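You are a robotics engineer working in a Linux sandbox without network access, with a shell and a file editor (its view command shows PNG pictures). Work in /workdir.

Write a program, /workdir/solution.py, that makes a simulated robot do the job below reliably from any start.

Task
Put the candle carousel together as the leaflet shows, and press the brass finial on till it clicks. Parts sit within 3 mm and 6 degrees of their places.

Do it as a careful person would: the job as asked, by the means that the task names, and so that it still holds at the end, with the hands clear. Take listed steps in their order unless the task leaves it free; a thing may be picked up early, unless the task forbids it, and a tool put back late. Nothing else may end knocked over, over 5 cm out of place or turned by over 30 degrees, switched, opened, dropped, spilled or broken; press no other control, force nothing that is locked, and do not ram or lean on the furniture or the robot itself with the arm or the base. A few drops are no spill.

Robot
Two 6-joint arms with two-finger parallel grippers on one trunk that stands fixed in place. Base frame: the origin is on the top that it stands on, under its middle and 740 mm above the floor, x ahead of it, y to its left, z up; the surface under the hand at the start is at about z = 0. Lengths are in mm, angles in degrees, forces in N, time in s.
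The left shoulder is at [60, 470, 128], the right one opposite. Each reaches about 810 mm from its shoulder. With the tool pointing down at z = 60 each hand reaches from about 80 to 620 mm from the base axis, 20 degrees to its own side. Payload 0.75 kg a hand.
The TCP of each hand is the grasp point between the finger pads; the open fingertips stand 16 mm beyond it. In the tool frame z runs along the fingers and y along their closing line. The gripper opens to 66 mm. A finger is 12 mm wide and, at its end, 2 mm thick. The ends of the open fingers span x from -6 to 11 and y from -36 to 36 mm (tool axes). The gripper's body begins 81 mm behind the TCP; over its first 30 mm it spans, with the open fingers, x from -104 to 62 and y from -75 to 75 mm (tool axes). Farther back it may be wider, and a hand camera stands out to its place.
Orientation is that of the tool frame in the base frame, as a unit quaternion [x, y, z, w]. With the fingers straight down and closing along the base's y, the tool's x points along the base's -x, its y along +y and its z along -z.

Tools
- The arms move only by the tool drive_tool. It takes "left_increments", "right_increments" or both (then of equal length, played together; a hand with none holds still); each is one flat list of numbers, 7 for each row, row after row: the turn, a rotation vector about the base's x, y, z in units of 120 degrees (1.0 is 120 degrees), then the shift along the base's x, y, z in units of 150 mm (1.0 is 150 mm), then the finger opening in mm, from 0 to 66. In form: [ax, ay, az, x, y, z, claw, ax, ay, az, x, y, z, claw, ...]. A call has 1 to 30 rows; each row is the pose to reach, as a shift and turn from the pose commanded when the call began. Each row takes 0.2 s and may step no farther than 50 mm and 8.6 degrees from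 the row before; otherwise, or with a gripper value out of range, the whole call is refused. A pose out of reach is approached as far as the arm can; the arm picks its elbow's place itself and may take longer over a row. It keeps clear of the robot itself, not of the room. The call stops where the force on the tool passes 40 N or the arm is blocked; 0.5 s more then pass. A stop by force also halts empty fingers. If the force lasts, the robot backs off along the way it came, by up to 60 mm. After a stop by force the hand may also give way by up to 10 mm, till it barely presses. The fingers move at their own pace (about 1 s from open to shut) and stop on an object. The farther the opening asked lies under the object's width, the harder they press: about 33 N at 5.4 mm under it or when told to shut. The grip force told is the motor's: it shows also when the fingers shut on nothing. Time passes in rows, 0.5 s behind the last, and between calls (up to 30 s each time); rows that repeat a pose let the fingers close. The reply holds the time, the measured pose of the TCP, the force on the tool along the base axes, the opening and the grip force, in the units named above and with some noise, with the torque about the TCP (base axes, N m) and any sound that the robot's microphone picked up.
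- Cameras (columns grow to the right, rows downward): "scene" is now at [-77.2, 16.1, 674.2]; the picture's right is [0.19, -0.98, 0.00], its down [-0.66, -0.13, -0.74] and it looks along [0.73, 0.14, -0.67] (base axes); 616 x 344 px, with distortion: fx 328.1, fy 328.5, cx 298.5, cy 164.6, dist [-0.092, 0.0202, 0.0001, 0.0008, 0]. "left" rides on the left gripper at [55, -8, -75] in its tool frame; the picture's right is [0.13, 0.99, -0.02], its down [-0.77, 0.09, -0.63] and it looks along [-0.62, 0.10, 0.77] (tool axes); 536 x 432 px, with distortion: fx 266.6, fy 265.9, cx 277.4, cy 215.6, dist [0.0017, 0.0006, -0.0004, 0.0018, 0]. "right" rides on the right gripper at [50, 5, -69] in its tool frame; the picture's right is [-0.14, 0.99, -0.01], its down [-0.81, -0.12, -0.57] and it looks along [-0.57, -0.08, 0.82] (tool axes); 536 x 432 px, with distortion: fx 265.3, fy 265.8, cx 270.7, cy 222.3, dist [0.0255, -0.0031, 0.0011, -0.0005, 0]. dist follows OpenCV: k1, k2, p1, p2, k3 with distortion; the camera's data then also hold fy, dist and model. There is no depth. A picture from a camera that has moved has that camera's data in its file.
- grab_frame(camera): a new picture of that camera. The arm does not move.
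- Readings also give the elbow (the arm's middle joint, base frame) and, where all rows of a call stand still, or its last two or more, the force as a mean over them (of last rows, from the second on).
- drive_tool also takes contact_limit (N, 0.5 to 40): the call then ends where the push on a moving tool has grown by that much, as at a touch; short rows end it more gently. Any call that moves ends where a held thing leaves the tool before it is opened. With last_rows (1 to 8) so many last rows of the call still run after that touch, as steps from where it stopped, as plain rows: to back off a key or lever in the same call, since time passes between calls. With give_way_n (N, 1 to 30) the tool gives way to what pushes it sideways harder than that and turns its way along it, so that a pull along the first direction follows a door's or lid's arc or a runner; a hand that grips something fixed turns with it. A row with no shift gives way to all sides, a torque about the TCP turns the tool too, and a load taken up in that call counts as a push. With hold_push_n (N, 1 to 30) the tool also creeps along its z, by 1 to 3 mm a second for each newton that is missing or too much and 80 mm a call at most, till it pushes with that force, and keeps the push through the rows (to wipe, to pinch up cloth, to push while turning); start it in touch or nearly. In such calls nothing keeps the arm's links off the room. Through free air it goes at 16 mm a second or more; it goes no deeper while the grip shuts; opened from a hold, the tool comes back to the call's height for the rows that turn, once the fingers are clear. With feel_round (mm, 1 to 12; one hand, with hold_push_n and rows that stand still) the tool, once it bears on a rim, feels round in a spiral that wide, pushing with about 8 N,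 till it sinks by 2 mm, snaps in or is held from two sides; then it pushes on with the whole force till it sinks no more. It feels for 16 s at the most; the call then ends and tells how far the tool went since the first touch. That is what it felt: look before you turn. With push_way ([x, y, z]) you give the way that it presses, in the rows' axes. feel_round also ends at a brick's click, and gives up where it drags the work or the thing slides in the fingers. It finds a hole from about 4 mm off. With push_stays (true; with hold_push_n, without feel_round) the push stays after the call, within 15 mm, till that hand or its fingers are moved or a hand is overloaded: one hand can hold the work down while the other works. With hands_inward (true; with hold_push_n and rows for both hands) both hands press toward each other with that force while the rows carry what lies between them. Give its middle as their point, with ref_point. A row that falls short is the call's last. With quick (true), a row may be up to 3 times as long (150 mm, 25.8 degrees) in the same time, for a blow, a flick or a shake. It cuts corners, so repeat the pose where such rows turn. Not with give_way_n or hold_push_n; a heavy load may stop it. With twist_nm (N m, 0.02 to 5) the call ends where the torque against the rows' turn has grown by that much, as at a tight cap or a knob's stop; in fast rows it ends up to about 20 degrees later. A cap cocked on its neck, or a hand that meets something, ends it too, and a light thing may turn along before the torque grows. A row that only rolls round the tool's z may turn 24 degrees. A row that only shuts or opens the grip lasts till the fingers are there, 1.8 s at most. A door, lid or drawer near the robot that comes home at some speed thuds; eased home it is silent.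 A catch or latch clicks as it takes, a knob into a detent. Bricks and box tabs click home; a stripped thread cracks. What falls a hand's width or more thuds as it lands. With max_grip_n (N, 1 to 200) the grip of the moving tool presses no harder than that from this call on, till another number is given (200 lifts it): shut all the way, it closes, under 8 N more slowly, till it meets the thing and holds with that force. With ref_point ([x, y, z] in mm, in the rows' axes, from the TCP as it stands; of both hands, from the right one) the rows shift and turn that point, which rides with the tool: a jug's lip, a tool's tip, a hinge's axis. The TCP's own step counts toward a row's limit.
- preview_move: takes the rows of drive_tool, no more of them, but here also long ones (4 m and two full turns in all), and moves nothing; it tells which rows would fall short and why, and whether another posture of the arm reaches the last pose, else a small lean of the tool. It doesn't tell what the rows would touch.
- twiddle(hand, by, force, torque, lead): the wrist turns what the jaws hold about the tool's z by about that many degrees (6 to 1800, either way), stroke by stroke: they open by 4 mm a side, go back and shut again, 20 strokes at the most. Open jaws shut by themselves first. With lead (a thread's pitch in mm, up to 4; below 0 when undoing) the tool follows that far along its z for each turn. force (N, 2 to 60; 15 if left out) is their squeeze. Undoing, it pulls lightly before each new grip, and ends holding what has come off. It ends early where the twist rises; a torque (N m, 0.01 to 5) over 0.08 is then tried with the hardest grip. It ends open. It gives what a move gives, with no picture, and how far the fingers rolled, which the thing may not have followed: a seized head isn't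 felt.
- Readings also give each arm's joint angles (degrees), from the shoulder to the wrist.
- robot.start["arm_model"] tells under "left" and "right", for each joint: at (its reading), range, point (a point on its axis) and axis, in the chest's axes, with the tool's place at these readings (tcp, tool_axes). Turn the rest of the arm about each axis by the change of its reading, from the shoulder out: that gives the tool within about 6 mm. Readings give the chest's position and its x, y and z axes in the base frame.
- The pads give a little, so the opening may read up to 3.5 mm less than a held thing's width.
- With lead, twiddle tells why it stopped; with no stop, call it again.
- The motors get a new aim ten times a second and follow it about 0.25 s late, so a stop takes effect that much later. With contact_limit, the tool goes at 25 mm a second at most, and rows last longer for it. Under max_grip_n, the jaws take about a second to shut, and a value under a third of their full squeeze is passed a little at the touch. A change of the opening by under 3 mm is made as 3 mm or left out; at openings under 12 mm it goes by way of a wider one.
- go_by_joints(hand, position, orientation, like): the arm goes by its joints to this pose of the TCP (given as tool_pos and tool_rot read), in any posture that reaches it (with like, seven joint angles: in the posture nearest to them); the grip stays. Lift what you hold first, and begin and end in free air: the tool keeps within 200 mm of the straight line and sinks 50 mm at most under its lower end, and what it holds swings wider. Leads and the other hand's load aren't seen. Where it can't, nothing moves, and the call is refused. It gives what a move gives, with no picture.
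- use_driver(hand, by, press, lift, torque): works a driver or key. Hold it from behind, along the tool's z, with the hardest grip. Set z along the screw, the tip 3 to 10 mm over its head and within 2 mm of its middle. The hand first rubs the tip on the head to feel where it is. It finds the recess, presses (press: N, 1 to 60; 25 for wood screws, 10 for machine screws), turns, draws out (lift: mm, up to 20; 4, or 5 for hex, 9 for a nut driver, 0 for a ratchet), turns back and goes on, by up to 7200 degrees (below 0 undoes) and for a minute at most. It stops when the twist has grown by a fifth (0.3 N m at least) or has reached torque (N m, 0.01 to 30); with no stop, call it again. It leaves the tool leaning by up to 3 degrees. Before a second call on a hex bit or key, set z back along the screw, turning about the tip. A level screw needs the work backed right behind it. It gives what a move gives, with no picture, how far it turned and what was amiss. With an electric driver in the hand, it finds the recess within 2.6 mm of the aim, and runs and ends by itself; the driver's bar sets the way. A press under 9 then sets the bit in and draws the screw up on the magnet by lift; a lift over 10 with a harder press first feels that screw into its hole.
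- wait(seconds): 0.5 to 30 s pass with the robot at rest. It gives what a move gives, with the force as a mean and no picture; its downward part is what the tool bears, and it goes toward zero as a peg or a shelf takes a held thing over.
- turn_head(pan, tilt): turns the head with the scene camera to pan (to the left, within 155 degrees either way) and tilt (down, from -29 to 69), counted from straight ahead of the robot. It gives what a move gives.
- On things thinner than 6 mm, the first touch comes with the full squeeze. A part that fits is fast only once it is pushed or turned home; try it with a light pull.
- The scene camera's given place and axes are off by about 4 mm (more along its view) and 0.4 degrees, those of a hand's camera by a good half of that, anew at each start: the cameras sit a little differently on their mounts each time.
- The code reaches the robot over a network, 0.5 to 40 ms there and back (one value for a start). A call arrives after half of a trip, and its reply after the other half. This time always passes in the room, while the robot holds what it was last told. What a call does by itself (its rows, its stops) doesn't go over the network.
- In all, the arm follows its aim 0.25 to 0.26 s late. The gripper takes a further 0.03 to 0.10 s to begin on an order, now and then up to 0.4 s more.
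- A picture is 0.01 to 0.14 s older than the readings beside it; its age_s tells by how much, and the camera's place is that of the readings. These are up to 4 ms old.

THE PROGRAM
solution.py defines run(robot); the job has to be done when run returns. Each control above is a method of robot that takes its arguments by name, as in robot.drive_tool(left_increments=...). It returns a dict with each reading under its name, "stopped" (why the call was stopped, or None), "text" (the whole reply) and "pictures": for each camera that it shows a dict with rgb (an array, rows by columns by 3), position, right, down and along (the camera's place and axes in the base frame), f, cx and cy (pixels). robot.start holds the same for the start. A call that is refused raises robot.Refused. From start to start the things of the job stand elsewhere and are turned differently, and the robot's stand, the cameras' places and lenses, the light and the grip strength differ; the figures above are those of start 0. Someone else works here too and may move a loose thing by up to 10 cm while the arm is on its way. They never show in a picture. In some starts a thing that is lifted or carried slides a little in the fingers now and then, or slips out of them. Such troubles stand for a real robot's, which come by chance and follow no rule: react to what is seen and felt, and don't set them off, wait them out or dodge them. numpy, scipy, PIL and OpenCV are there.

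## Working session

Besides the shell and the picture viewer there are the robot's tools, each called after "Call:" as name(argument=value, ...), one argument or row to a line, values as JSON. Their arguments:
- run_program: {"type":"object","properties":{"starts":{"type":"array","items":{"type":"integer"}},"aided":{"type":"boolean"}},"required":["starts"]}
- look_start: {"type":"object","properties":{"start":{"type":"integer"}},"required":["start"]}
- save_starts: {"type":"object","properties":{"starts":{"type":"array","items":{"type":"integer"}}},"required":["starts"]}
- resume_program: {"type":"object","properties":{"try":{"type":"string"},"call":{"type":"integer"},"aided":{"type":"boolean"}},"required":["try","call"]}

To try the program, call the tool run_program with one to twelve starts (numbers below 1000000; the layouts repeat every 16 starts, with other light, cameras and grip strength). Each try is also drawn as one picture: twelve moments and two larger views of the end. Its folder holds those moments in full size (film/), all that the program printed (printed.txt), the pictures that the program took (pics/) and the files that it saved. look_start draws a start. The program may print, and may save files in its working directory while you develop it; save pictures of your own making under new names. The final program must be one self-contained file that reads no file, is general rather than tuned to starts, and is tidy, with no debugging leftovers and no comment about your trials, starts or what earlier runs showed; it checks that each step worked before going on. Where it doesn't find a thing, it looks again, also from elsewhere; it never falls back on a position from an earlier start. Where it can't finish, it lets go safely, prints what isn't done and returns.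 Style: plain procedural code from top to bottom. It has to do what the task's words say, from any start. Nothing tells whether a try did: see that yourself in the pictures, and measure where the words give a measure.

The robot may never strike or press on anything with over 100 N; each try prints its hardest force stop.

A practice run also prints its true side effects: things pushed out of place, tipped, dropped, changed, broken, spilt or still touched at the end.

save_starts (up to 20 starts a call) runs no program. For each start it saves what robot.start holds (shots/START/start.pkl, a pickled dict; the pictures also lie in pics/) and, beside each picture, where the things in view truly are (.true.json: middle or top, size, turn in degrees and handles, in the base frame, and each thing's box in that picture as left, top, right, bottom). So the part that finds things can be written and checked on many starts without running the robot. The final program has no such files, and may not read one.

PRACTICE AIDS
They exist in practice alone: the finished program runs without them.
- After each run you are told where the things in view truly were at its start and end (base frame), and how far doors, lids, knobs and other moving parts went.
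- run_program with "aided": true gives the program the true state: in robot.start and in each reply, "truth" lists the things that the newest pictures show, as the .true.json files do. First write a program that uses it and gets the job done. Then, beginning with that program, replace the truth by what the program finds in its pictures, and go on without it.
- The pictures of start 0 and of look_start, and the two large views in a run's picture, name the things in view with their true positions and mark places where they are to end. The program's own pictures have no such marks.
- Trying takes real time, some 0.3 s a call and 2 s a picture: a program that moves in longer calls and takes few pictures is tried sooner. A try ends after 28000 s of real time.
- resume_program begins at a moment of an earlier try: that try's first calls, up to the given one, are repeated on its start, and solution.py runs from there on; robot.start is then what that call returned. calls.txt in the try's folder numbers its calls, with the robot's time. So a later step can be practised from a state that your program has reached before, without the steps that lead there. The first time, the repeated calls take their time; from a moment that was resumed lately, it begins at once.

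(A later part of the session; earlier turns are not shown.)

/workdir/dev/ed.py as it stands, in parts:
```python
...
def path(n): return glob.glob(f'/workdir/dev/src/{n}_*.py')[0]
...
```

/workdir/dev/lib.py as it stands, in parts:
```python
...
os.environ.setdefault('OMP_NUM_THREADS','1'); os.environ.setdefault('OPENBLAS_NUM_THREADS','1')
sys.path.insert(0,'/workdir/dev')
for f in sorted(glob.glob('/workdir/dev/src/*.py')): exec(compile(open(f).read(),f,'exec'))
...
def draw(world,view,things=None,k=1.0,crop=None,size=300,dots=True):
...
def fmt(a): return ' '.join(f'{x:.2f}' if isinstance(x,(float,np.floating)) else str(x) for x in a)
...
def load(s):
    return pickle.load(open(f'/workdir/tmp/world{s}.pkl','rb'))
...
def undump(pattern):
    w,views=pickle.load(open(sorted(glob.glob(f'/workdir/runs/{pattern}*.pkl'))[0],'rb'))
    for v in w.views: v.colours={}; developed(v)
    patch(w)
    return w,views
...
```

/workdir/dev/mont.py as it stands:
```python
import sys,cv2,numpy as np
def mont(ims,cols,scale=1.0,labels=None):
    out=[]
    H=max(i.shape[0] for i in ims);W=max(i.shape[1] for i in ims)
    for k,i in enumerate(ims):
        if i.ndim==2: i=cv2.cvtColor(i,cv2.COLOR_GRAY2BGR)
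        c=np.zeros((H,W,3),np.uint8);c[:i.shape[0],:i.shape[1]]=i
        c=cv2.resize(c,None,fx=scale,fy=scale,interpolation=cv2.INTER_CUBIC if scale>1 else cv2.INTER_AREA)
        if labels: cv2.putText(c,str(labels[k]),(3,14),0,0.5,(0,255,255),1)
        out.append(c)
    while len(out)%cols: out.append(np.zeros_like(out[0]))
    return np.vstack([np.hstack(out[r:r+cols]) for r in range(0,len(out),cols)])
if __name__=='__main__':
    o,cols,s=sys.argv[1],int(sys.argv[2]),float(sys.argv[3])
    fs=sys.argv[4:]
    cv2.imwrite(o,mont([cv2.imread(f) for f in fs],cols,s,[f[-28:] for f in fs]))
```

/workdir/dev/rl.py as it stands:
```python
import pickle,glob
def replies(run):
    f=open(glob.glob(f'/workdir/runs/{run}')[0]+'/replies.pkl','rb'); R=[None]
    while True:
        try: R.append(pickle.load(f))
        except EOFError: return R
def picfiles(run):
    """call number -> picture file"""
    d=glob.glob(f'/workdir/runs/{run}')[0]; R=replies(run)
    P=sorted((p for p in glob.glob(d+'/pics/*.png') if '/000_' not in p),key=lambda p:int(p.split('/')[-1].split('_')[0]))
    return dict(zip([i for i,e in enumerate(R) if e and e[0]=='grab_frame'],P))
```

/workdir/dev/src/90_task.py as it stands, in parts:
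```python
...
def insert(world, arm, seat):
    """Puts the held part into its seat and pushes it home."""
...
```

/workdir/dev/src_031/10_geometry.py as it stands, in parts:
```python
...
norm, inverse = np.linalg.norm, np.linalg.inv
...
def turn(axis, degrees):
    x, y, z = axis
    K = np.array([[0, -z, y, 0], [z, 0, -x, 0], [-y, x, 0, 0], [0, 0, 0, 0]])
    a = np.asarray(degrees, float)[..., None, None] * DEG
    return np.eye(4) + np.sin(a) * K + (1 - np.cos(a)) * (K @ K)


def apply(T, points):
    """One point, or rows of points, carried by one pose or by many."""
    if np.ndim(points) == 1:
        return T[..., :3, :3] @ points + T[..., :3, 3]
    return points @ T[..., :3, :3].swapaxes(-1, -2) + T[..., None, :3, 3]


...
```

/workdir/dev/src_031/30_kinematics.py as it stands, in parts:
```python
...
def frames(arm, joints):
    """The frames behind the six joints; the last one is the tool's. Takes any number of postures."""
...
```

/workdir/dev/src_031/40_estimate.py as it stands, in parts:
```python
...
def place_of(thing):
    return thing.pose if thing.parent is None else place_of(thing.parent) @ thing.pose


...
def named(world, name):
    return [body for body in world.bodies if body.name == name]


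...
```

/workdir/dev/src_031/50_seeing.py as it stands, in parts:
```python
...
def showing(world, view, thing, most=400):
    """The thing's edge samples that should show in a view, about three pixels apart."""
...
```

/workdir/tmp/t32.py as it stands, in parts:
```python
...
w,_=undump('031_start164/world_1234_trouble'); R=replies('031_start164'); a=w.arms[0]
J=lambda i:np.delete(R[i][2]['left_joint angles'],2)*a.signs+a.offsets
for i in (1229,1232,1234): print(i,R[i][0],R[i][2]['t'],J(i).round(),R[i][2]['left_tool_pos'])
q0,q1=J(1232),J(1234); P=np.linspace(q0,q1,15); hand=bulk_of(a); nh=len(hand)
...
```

View /workdir/tmp/a.png

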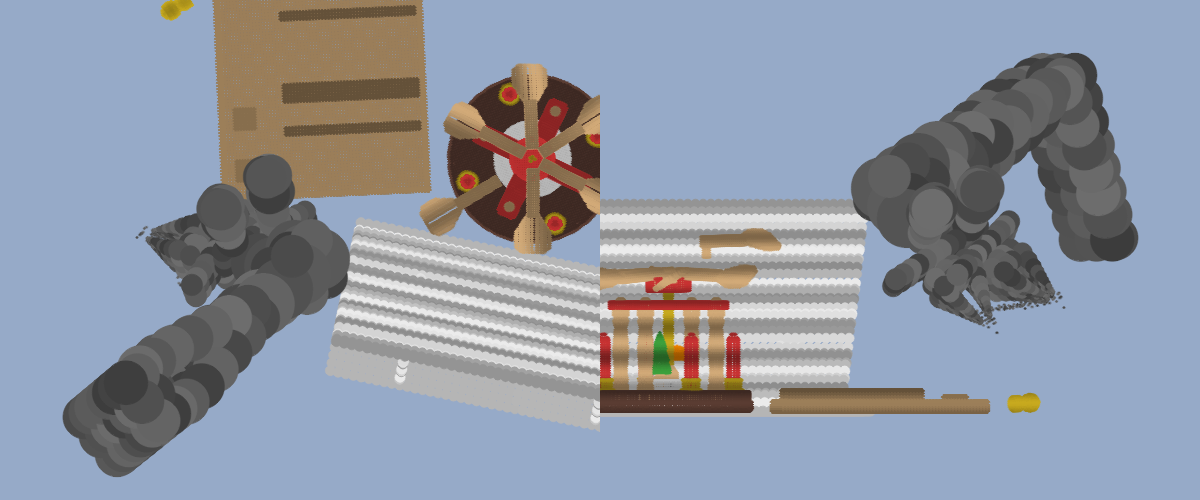

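```bash
cd /workdir && cat > tmp/t33.py <<'E'
import sys; sys.path.insert(0,'/workdir/dev')
from lib import *
from rl import replies
rows=[]
for d in sorted(glob.glob('runs/02[3469]_*')+glob.glob('runs/03*_*')):
    try: w,_=pickle.load(open(sorted(glob.glob(d+'/world_*end.pkl'))[0],'rb')); R=replies(d[5:])
    except Exception as e: continue
    lf=named(w,'leaflet')[0]; T=place_of(lf)@turn(Y,-30)
    edge=apply(T,np.array([(0,y,300) for y in np.linspace(-211,211,60)]+[(0,s*211,z) for s in(-1,1) for z in range(100,300,7)]))
    for a in w.arms:
        prev=None
        for i,e in enumerate(R):
            if not e or not isinstance(e[2],dict) or 'left_tool_pos' not in e[2]: continue
            q=np.delete(e[2][a.name+'_joint angles'],2)*a.signs+a.offsets
            hit=re.search(f'the {a.name} (\\w+) leant',e[2]['text'])
            if prev is not None and (abs(q-prev).max()>3 or hit):
                P=np.linspace(prev,q,int(abs(q-prev).max()/4)+2); C=a.parent.pose@frames(a,P)
                L=apply(inverse(C[:,3]),edge)   # frame of the forearm roll, origin at the wrist
                D=np.hypot(np.hypot(L[...,0],L[...,1]),L[...,2]-np.clip(L[...,2],-300,0)); k=np.unravel_index(D.argmin(),D.shape)
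                L4=apply(inverse(C[:,4]),edge); D4=np.hypot(np.hypot(L4[...,0],L4[...,1]),L4[...,2]-np.clip(L4[...,2],0,70)); k4=np.unravel_index(D4.argmin(),D.shape)
                if min(D.min(),D4.min())<80 or hit: rows.append((min(D.min(),D4.min()),d[5:],a.name,i,e[0][:2],hit and hit[1],L[k].round(),L4[k4].round(),P[k[0]].round()))
            prev=q
seen=set()
for r in sorted(rows,key=lambda r:r[0]):
    key=(r[1],r[3]//40,r[5])
    if key not in seen and (r[5] or r[6][2]>-70 or r[0]<62): seen.add(key); print(fmt(r))
E
python3 tmp/t33.py | sed 's/  */ /g; s/\. / /g' | head -50; cat > tmp/t31.py <<'E'
import sys; sys.path.insert(0,'/workdir/dev')
from lib import *
ims=[]
for p in('world_00*_survey','world_12*_survey'):
    w,views=undump('031_start164/'+p); lf=named(w,'leaflet')[0]
    ims+=[draw(w,views[0],[lf]),cv2.resize(draw(w,max(views[1:],key=lambda v:len(showing(w,v,lf))),[lf]),(427,344))]
cv2.imwrite('tmp/a.png',np.vstack([np.hstack(ims[:2]),np.hstack(ims[2:])]))
E
python3 tmp/t31.py
```

```text
42.31 023_start127 left 178 dr forearm [ -5 -42 -299.] [ 28 -99 -136.] [-64 49 52 42 67 -80.]
43.71 024_start132 left 204 dr None [ 25 -36 -176.] [ 65 -106 -67.] [-61 39 70 5 50 -14.]
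43.99 023_start127 left 205 dr forearm [ -4 -44 -297.] [ 35 -99 -137.] [-64 49 53 42 67 -80.]
44.18 024_start132 left 198 dr None [ 25 -37 -176.] [ 75 -97 6.] [-61 39 70 5 50 -14.]
45.04 023_start127 left 166 dr None [ -2 -45 -296.] [ 24 -109 -25.] [-64 48 53 43 68 -80.]
45.60 023_start127 left 210 dr None [ -3 -46 -296.] [ 28 -99 -135.] [-64 48 53 42 67 -79.]
48.18 024_start131 left 197 dr None [ -0 -48 -250.] [ 24 -110 -37.] [-65 46 57 34 48 -57.]
50.21 024_start129 left 165 dr None [ 37 -34 -302.] [ 86 -148 7.] [-60 44 57 30 69 -71.]
51.01 024_start132 left 257 dr None [ 23 -46 -182.] [ 87 -107 -33.] [-60 40 68 7 38 -10.]
52.40 023_start124 left 565 dr None [ 37 -37 3.] [ 33 -37 -17.] [-52 20 125 -0 -32 1.]
53.19 023_start123 right 573 dr None [ 2 53 -220.] [ 17 101 -43.] [ 69 46 54 -32 62 64.]
54.85 023_start120 left 211 dr None [ 21 -51 -211.] [ 46 -114 -18.] [-63 41 64 25 54 -56.]
55.00 024_start134 right 632 dr None [-24 -49 -96.] [-43 -34 -39.] [ 47 20 122 152 30 -162.]
55.45 024_start128 left 192 dr None [ 21 -51 -291.] [ 63 -140 51.] [-60 44 58 29 70 -76.]
55.53 024_start129 left 318 dr None [ 55 8 -299.] [ 143 -136 -48.] [-59 43 56 -22 37 31.]
55.68 024_start128 right 506 dr None [ 15 54 -249.] [26 99 6.] [ 67 43 60 -27 61 62.]
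55.89 024_start129 left 151 dr None [ 42 -37 -299.] [ 88 -152 -29.] [-60 42 55 29 71 -69.]
56.20 026_start154 left 579 dr None [ -4 -56 -105.] [ 11 -83 -24.] [-62 33 87 38 33 -61.]
56.63 023_start121 right 451 dr None [ 33 46 -203.] [31 97 -2.] [ 71 39 67 -20 49 39.]
56.68 029_start130 left 674 dr None [ -1 -57 -138.] [ 91 -57 -36.] [-59 29 95 37 24 -53.]
56.72 026_start152 left 547 dr None [ 2 -57 -114.] [ 28 -89 -16.] [-60 26 98 36 31 -60.]
56.96 023_start127 right 545 dr None [ 10 56 -249.] [ 13 98 -27.] [ 68 41 65 -42 54 73.]
57.84 023_start126 right 573 dr None [ 46 36 -287.] [143 163 7.] [ 58 46 49 9 71 148.]
58.11 024_start132 left 743 dr None [ 39 -43 -200.] [ 82 -118 6.] [-63 42 49 24 56 144.]
58.63 029_start130 right 456 dr None [ -32 49 -153.] [-45 52 -89.] [ 61 29 90 -81 29 99.]
58.80 023_start124 right 547 dr None [ 44 39 -294.] [152 166 16.] [ 56 47 47 12 73 139.]
59.04 023_start126 right 554 dr None [ 47 36 -289.] [142 166 31.] [ 57 46 45 9 75 149.]
59.09 024_start130 left 207 dr None [ 18 -56 -218.] [ 29 -110 -36.] [-61 42 64 23 45 -38.]
59.21 024_start130 right 550 dr None [ 23 54 -170.] [ 22 97 -23.] [ 63 35 75 -30 55 67.]
59.29 024_start133 left 205 dr None [ -15 -57 -204.] [-11 -92 -59.] [-69 47 60 44 43 -64.]
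59.35 023_start122 right 523 dr None [ 47 36 -242.] [ 62 126 63.] [ 61 39 63 -19 71 71.]
59.61 023_start123 right 549 dr None [ 10 59 -217.] [ 21 109 -23.] [ 69 44 52 -32 64 63.]
59.61 026_start145 left 171 dr None [ 31 -51 -257.] [ 49 -122 -17.] [-61 40 67 37 59 -74.]
59.63 026_start152 right 310 dr None [ -22 55 -128.] [-11 57 -19.] [ 71 32 84 -47 58 93.]
59.75 029_start134 right 183 dr None [ 48 36 -129.] [ 54 -1 -55.] [ 47 26 117 -2 -32 2.]
60.00 030_start157 right 553 dr None [ 10 59 -141.] [ 28 91 -12.] [ 58 23 102 -33 26 52.]
60.01 031_start176 right 526 dr None [ 15 58 -222.] [ 7 96 -35.] [ 68 38 71 -34 49 63.]
60.03 029_start129 right 801 dr None [ -21 56 -138.] [-18 56 -44.] [ 73 38 71 -45 51 73.]
60.42 024_start135 right 495 dr None [ 12 59 -198.] [ 24 104 -48.] [ 71 44 56 -22 68 64.]
60.46 024_start128 left 896 dr None [ 45 -40 -265.] [ 38 -110 -20.] [-70 40 51 40 84 -83.]
61.29 024_start132 right 418 dr None [-19 58 -51.] [ 2 54 -31.] [ 73 35 69 -42 88 108.]
61.34 029_start128 right 458 dr None [ 1 61 -227.] [ 5 93 -49.] [ 66 38 71 -44 54 77.]
61.60 029_start132 right 434 dr None [ -26 56 -121.] [ 2 54 -49.] [ 71 34 77 -43 80 111.]
61.64 023_start120 left 185 dr None [ 29 -54 -206.] [ 29 -91 -14.] [-63 39 64 24 56 -55.]
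61.64 026_start147 left 991 dr None [ 16 -68 -44.] [-10 -61 52.] [ -55 27 109 34 83 -110.]
61.77 029_start132 right 398 go forearm [ -25 56 -121.] [ 3 38 -67.] [ 71 34 77 -43 80 111.]
61.77 029_start132 right 399 dr None [ -25 56 -121.] [ 1 58 -45.] [ 71 34 77 -43 80 111.]
61.85 029_start132 left 243 dr None [ 38 -49 -168.] [137 0 -42.] [-58 37 74 -10 28 16.]
61.93 023_start125 right 403 dr None [ 34 52 -261.] [ 50 144 -62.] [ 60 42 53 -23 56 42.]
61.95 029_start129 right 742 dr None [-31 53 -66.] [-14 58 -17.] [ 73 32 78 -52 44 76.]
```

View /workdir/tmp/a.png

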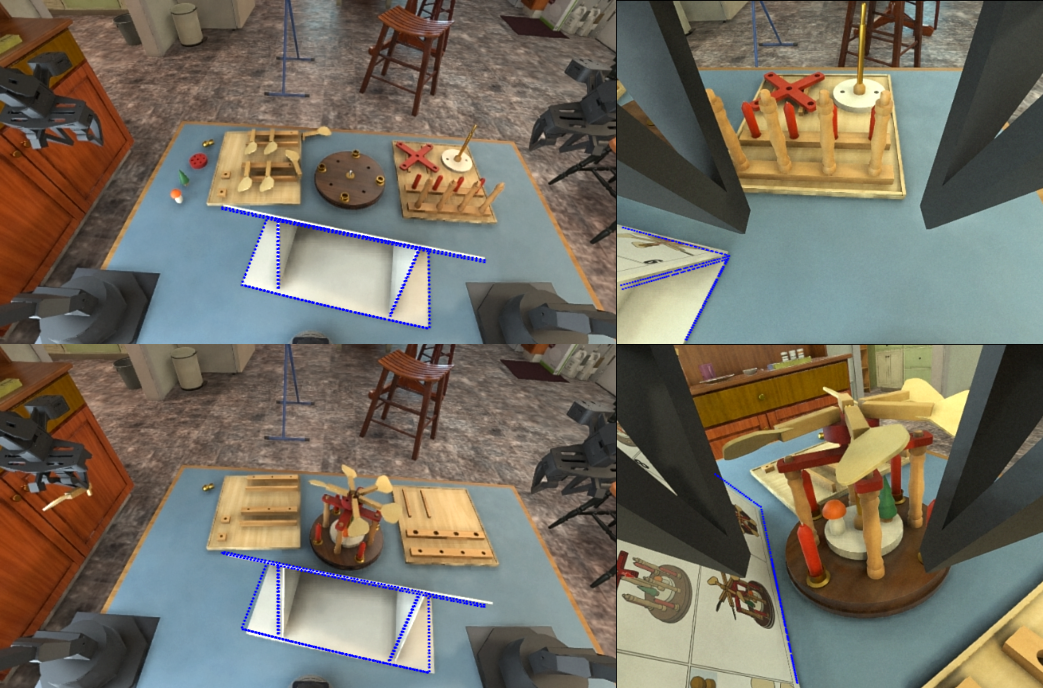

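```bash
cd /workdir && sed -i 's/(r\[5\] or r\[6\]\[2\]>-70 or r\[0\]<62)/(r[5] or r[6][2]>-45)/' tmp/t33.py && python3 tmp/t33.py | sed 's/  */ /g; s/\. / /g' | head -40; ls runs/031_start164/film
```

```text
42.31 023_start127 left 178 dr forearm [ -5 -42 -299.] [ 28 -99 -136.] [-64 49 52 42 67 -80.]
43.99 023_start127 left 205 dr forearm [ -4 -44 -297.] [ 35 -99 -137.] [-64 49 53 42 67 -80.]
52.40 023_start124 left 565 dr None [ 37 -37 3.] [ 33 -37 -17.] [-52 20 125 -0 -32 1.]
57.96 023_start126 left 592 dr None [ 55 -17 -6.] [ 50 -14 -25.] [-57 19 124 -22 -26 15.]
61.64 026_start147 left 991 dr None [ 16 -68 -44.] [-10 -61 52.] [ -55 27 109 34 83 -110.]
61.77 029_start132 right 398 go forearm [ -25 56 -121.] [ 3 38 -67.] [ 71 34 77 -43 80 111.]
62.77 030_start155 right 637 dr None [16 61 31.] [44 44 48.] [ 55 21 123 13 -23 -9.]
62.80 029_start129 right 740 dr forearm [ -34 53 -130.] [-39 27 -69.] [ 72 35 78 -54 41 78.]
62.82 030_start155 right 641 dr None [17 60 32.] [45 44 49.] [ 55 21 123 13 -22 -9.]
62.90 024_start130 right 566 dr None [22 59 4.] [22 59 -4.] [ 41 18 126 -29 -21 20.]
62.95 029_start134 right 628 dr None [-23 -58 -43.] [-32 -53 -19.] [ 43 21 122 144 25 -156.]
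63.79 029_start129 right 622 dr None [63 7 -9.] [ 58 2 -28.] [ 60 24 117 36 -22 -26.]
65.76 023_start125 left 763 dr None [ 16 -66 -6.] [ 3 -66 17.] [ -42 31 116 26 98 -153.]
67.83 031_start164 left 1224 dr None [-58 -25 24.] [-29 -25 -56.] [ -50 20 121 44 85 -113.]
69.74 026_start152 right 314 go None [ 8 70 6.] [-3 70 10.] [ 75 24 80 -43 69 86.]
69.92 023_start126 left 376 dr None [ 61 -33 -5.] [ 56 -30 -30.] [-55 20 122 -10 -28 7.]
71.56 026_start154 left 1095 dr None [-23 61 29.] [-36 61 -5.] [-68 12 130 63 58 -94.]
71.56 029_start133 right 327 dr None [ -9 71 -35.] [-10 69 -27.] [ 65 -0 119 -50 44 82.]
71.84 029_start129 right 743 go None [ 6 72 8.] [-9 71 13.] [ 76 24 79 -47 50 71.]
72.19 023_start125 right 623 dr None [-24 -68 -3.] [-19 -68 -14.] [ 46 23 117 147 29 -158.]
72.75 023_start120 left 1316 dr None [95 48 14.] [49 53 81.] [-43 27 113 -91 38 23.]
73.01 024_start133 left 184 go None [ 6 -73 -33.] [ 2 -74 -7.] [-76 26 77 45 49 -67.]
73.04 023_start122 left 739 dr None [-56 -13 45.] [-54 -13 -47.] [-59 11 127 40 80 53.]
73.11 030_start157 right 402 dr None [-29 -66 12.] [-23 -66 -21.] [ 65 2 146 -48 66 146.]
73.33 029_start131 left 1145 dr None [ 35 -80 -17.] [-16 -72 55.] [ -51 25 110 21 85 -116.]
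73.86 024_start132 right 401 go None [-14 73 1.] [ -1 73 -14.] [ 73 32 69 -41 89 105.]
74.63 029_start134 left 852 go None [-35 47 46.] [-48 47 -33.] [ -67 3 138 79 87 -132.]
74.71 030_start157 right 395 go None [-27 -69 11.] [-21 -69 -21.] [ 66 3 146 -49 66 146.]
76.73 030_start148 left 1065 go None [-53 -51 22.] [-38 -51 -43.] [-50 14 119 48 71 -89.]
77.47 023_start121 left 535 dr None [ 56 -53 10.] [ 50 -53 -27.] [-50 14 138 4 -38 -3.]
77.69 029_start132 right 415 go None [-6 77 6.] [-6 77 -5.] [ 72 24 79 -42 86 106.]
78.08 029_start132 right 384 go None [-4 78 3.] [-3 78 -4.] [ 72 25 78 -42 87 105.]
78.23 024_start128 left 521 dr None [ 16 -77 10.] [ 22 -75 24.] [-42 14 129 23 -30 -15.]
78.67 024_start128 left 516 go None [ 1 -79 13.] [ 17 -77 20.] [-42 10 132 24 -30 -15.]
79.20 023_start127 right 801 go None [-75 24 -21.] [-49 34 -54.] [ 59 2 122 -109 39 -3.]
92.24 031_start164 left 1234 go wrist [-47 -78 15.] [ -9 -78 -48.] [ -49 7 117 45 97 -101.]
00_0s.png
01_54s.png
02_139s.png
03_279s.png
04_424s.png
05_744s.png
06_913s.png
07_1140s.png
08_1346s.png
09_1635s.png
10_1794s.png
11_1945s.png
```

View /workdir/runs/031_start164/film.png

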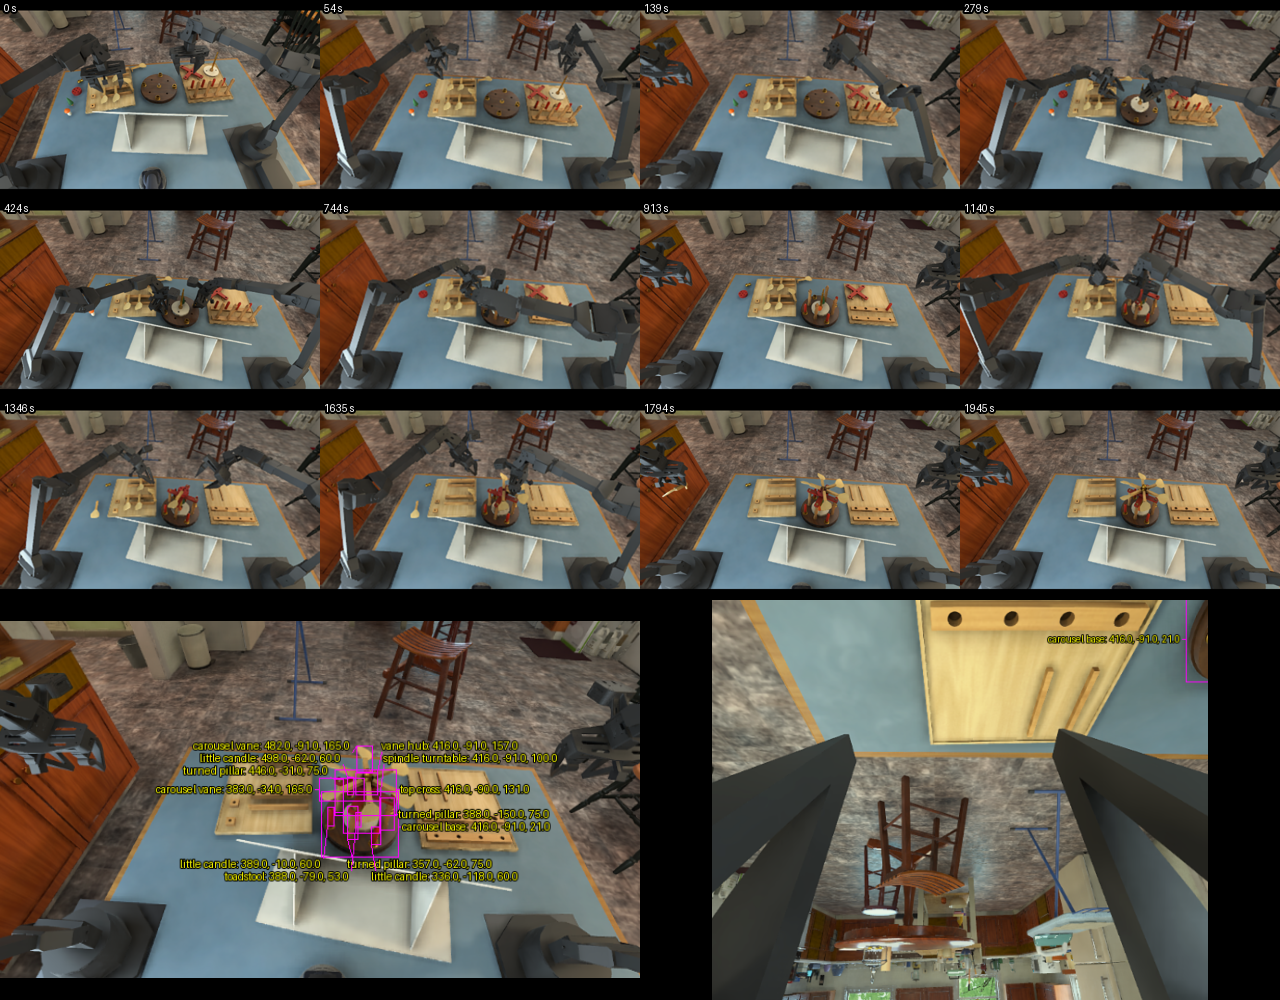

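```bash
cd /workdir && wc -l dev/src/* && cat dev/mk.sh
```

```text
    81 dev/src/10_geometry.py
   122 dev/src/20_shapes.py
   128 dev/src/25_parts.py
   113 dev/src/30_kinematics.py
   169 dev/src/40_estimate.py
   218 dev/src/50_seeing.py
   267 dev/src/60_search.py
   108 dev/src/70_room.py
   166 dev/src/75_motion.py
   319 dev/src/80_looking.py
   290 dev/src/85_plans.py
   338 dev/src/90_task.py
  2319 total
#!/bin/bash
# mk.sh [extra python]: dev build ;  mk.sh final: stripped build
cd /workdir
if [ "$1" = final ]; then cat dev/src/*.py | grep -v '# DEV$' > solution.py; else cat dev/src/*.py dev/head.py > solution.py; echo "$1" >> solution.py; fi
python3 -c "import ast;ast.parse(open('solution.py').read())"; wc -l solution.py
```

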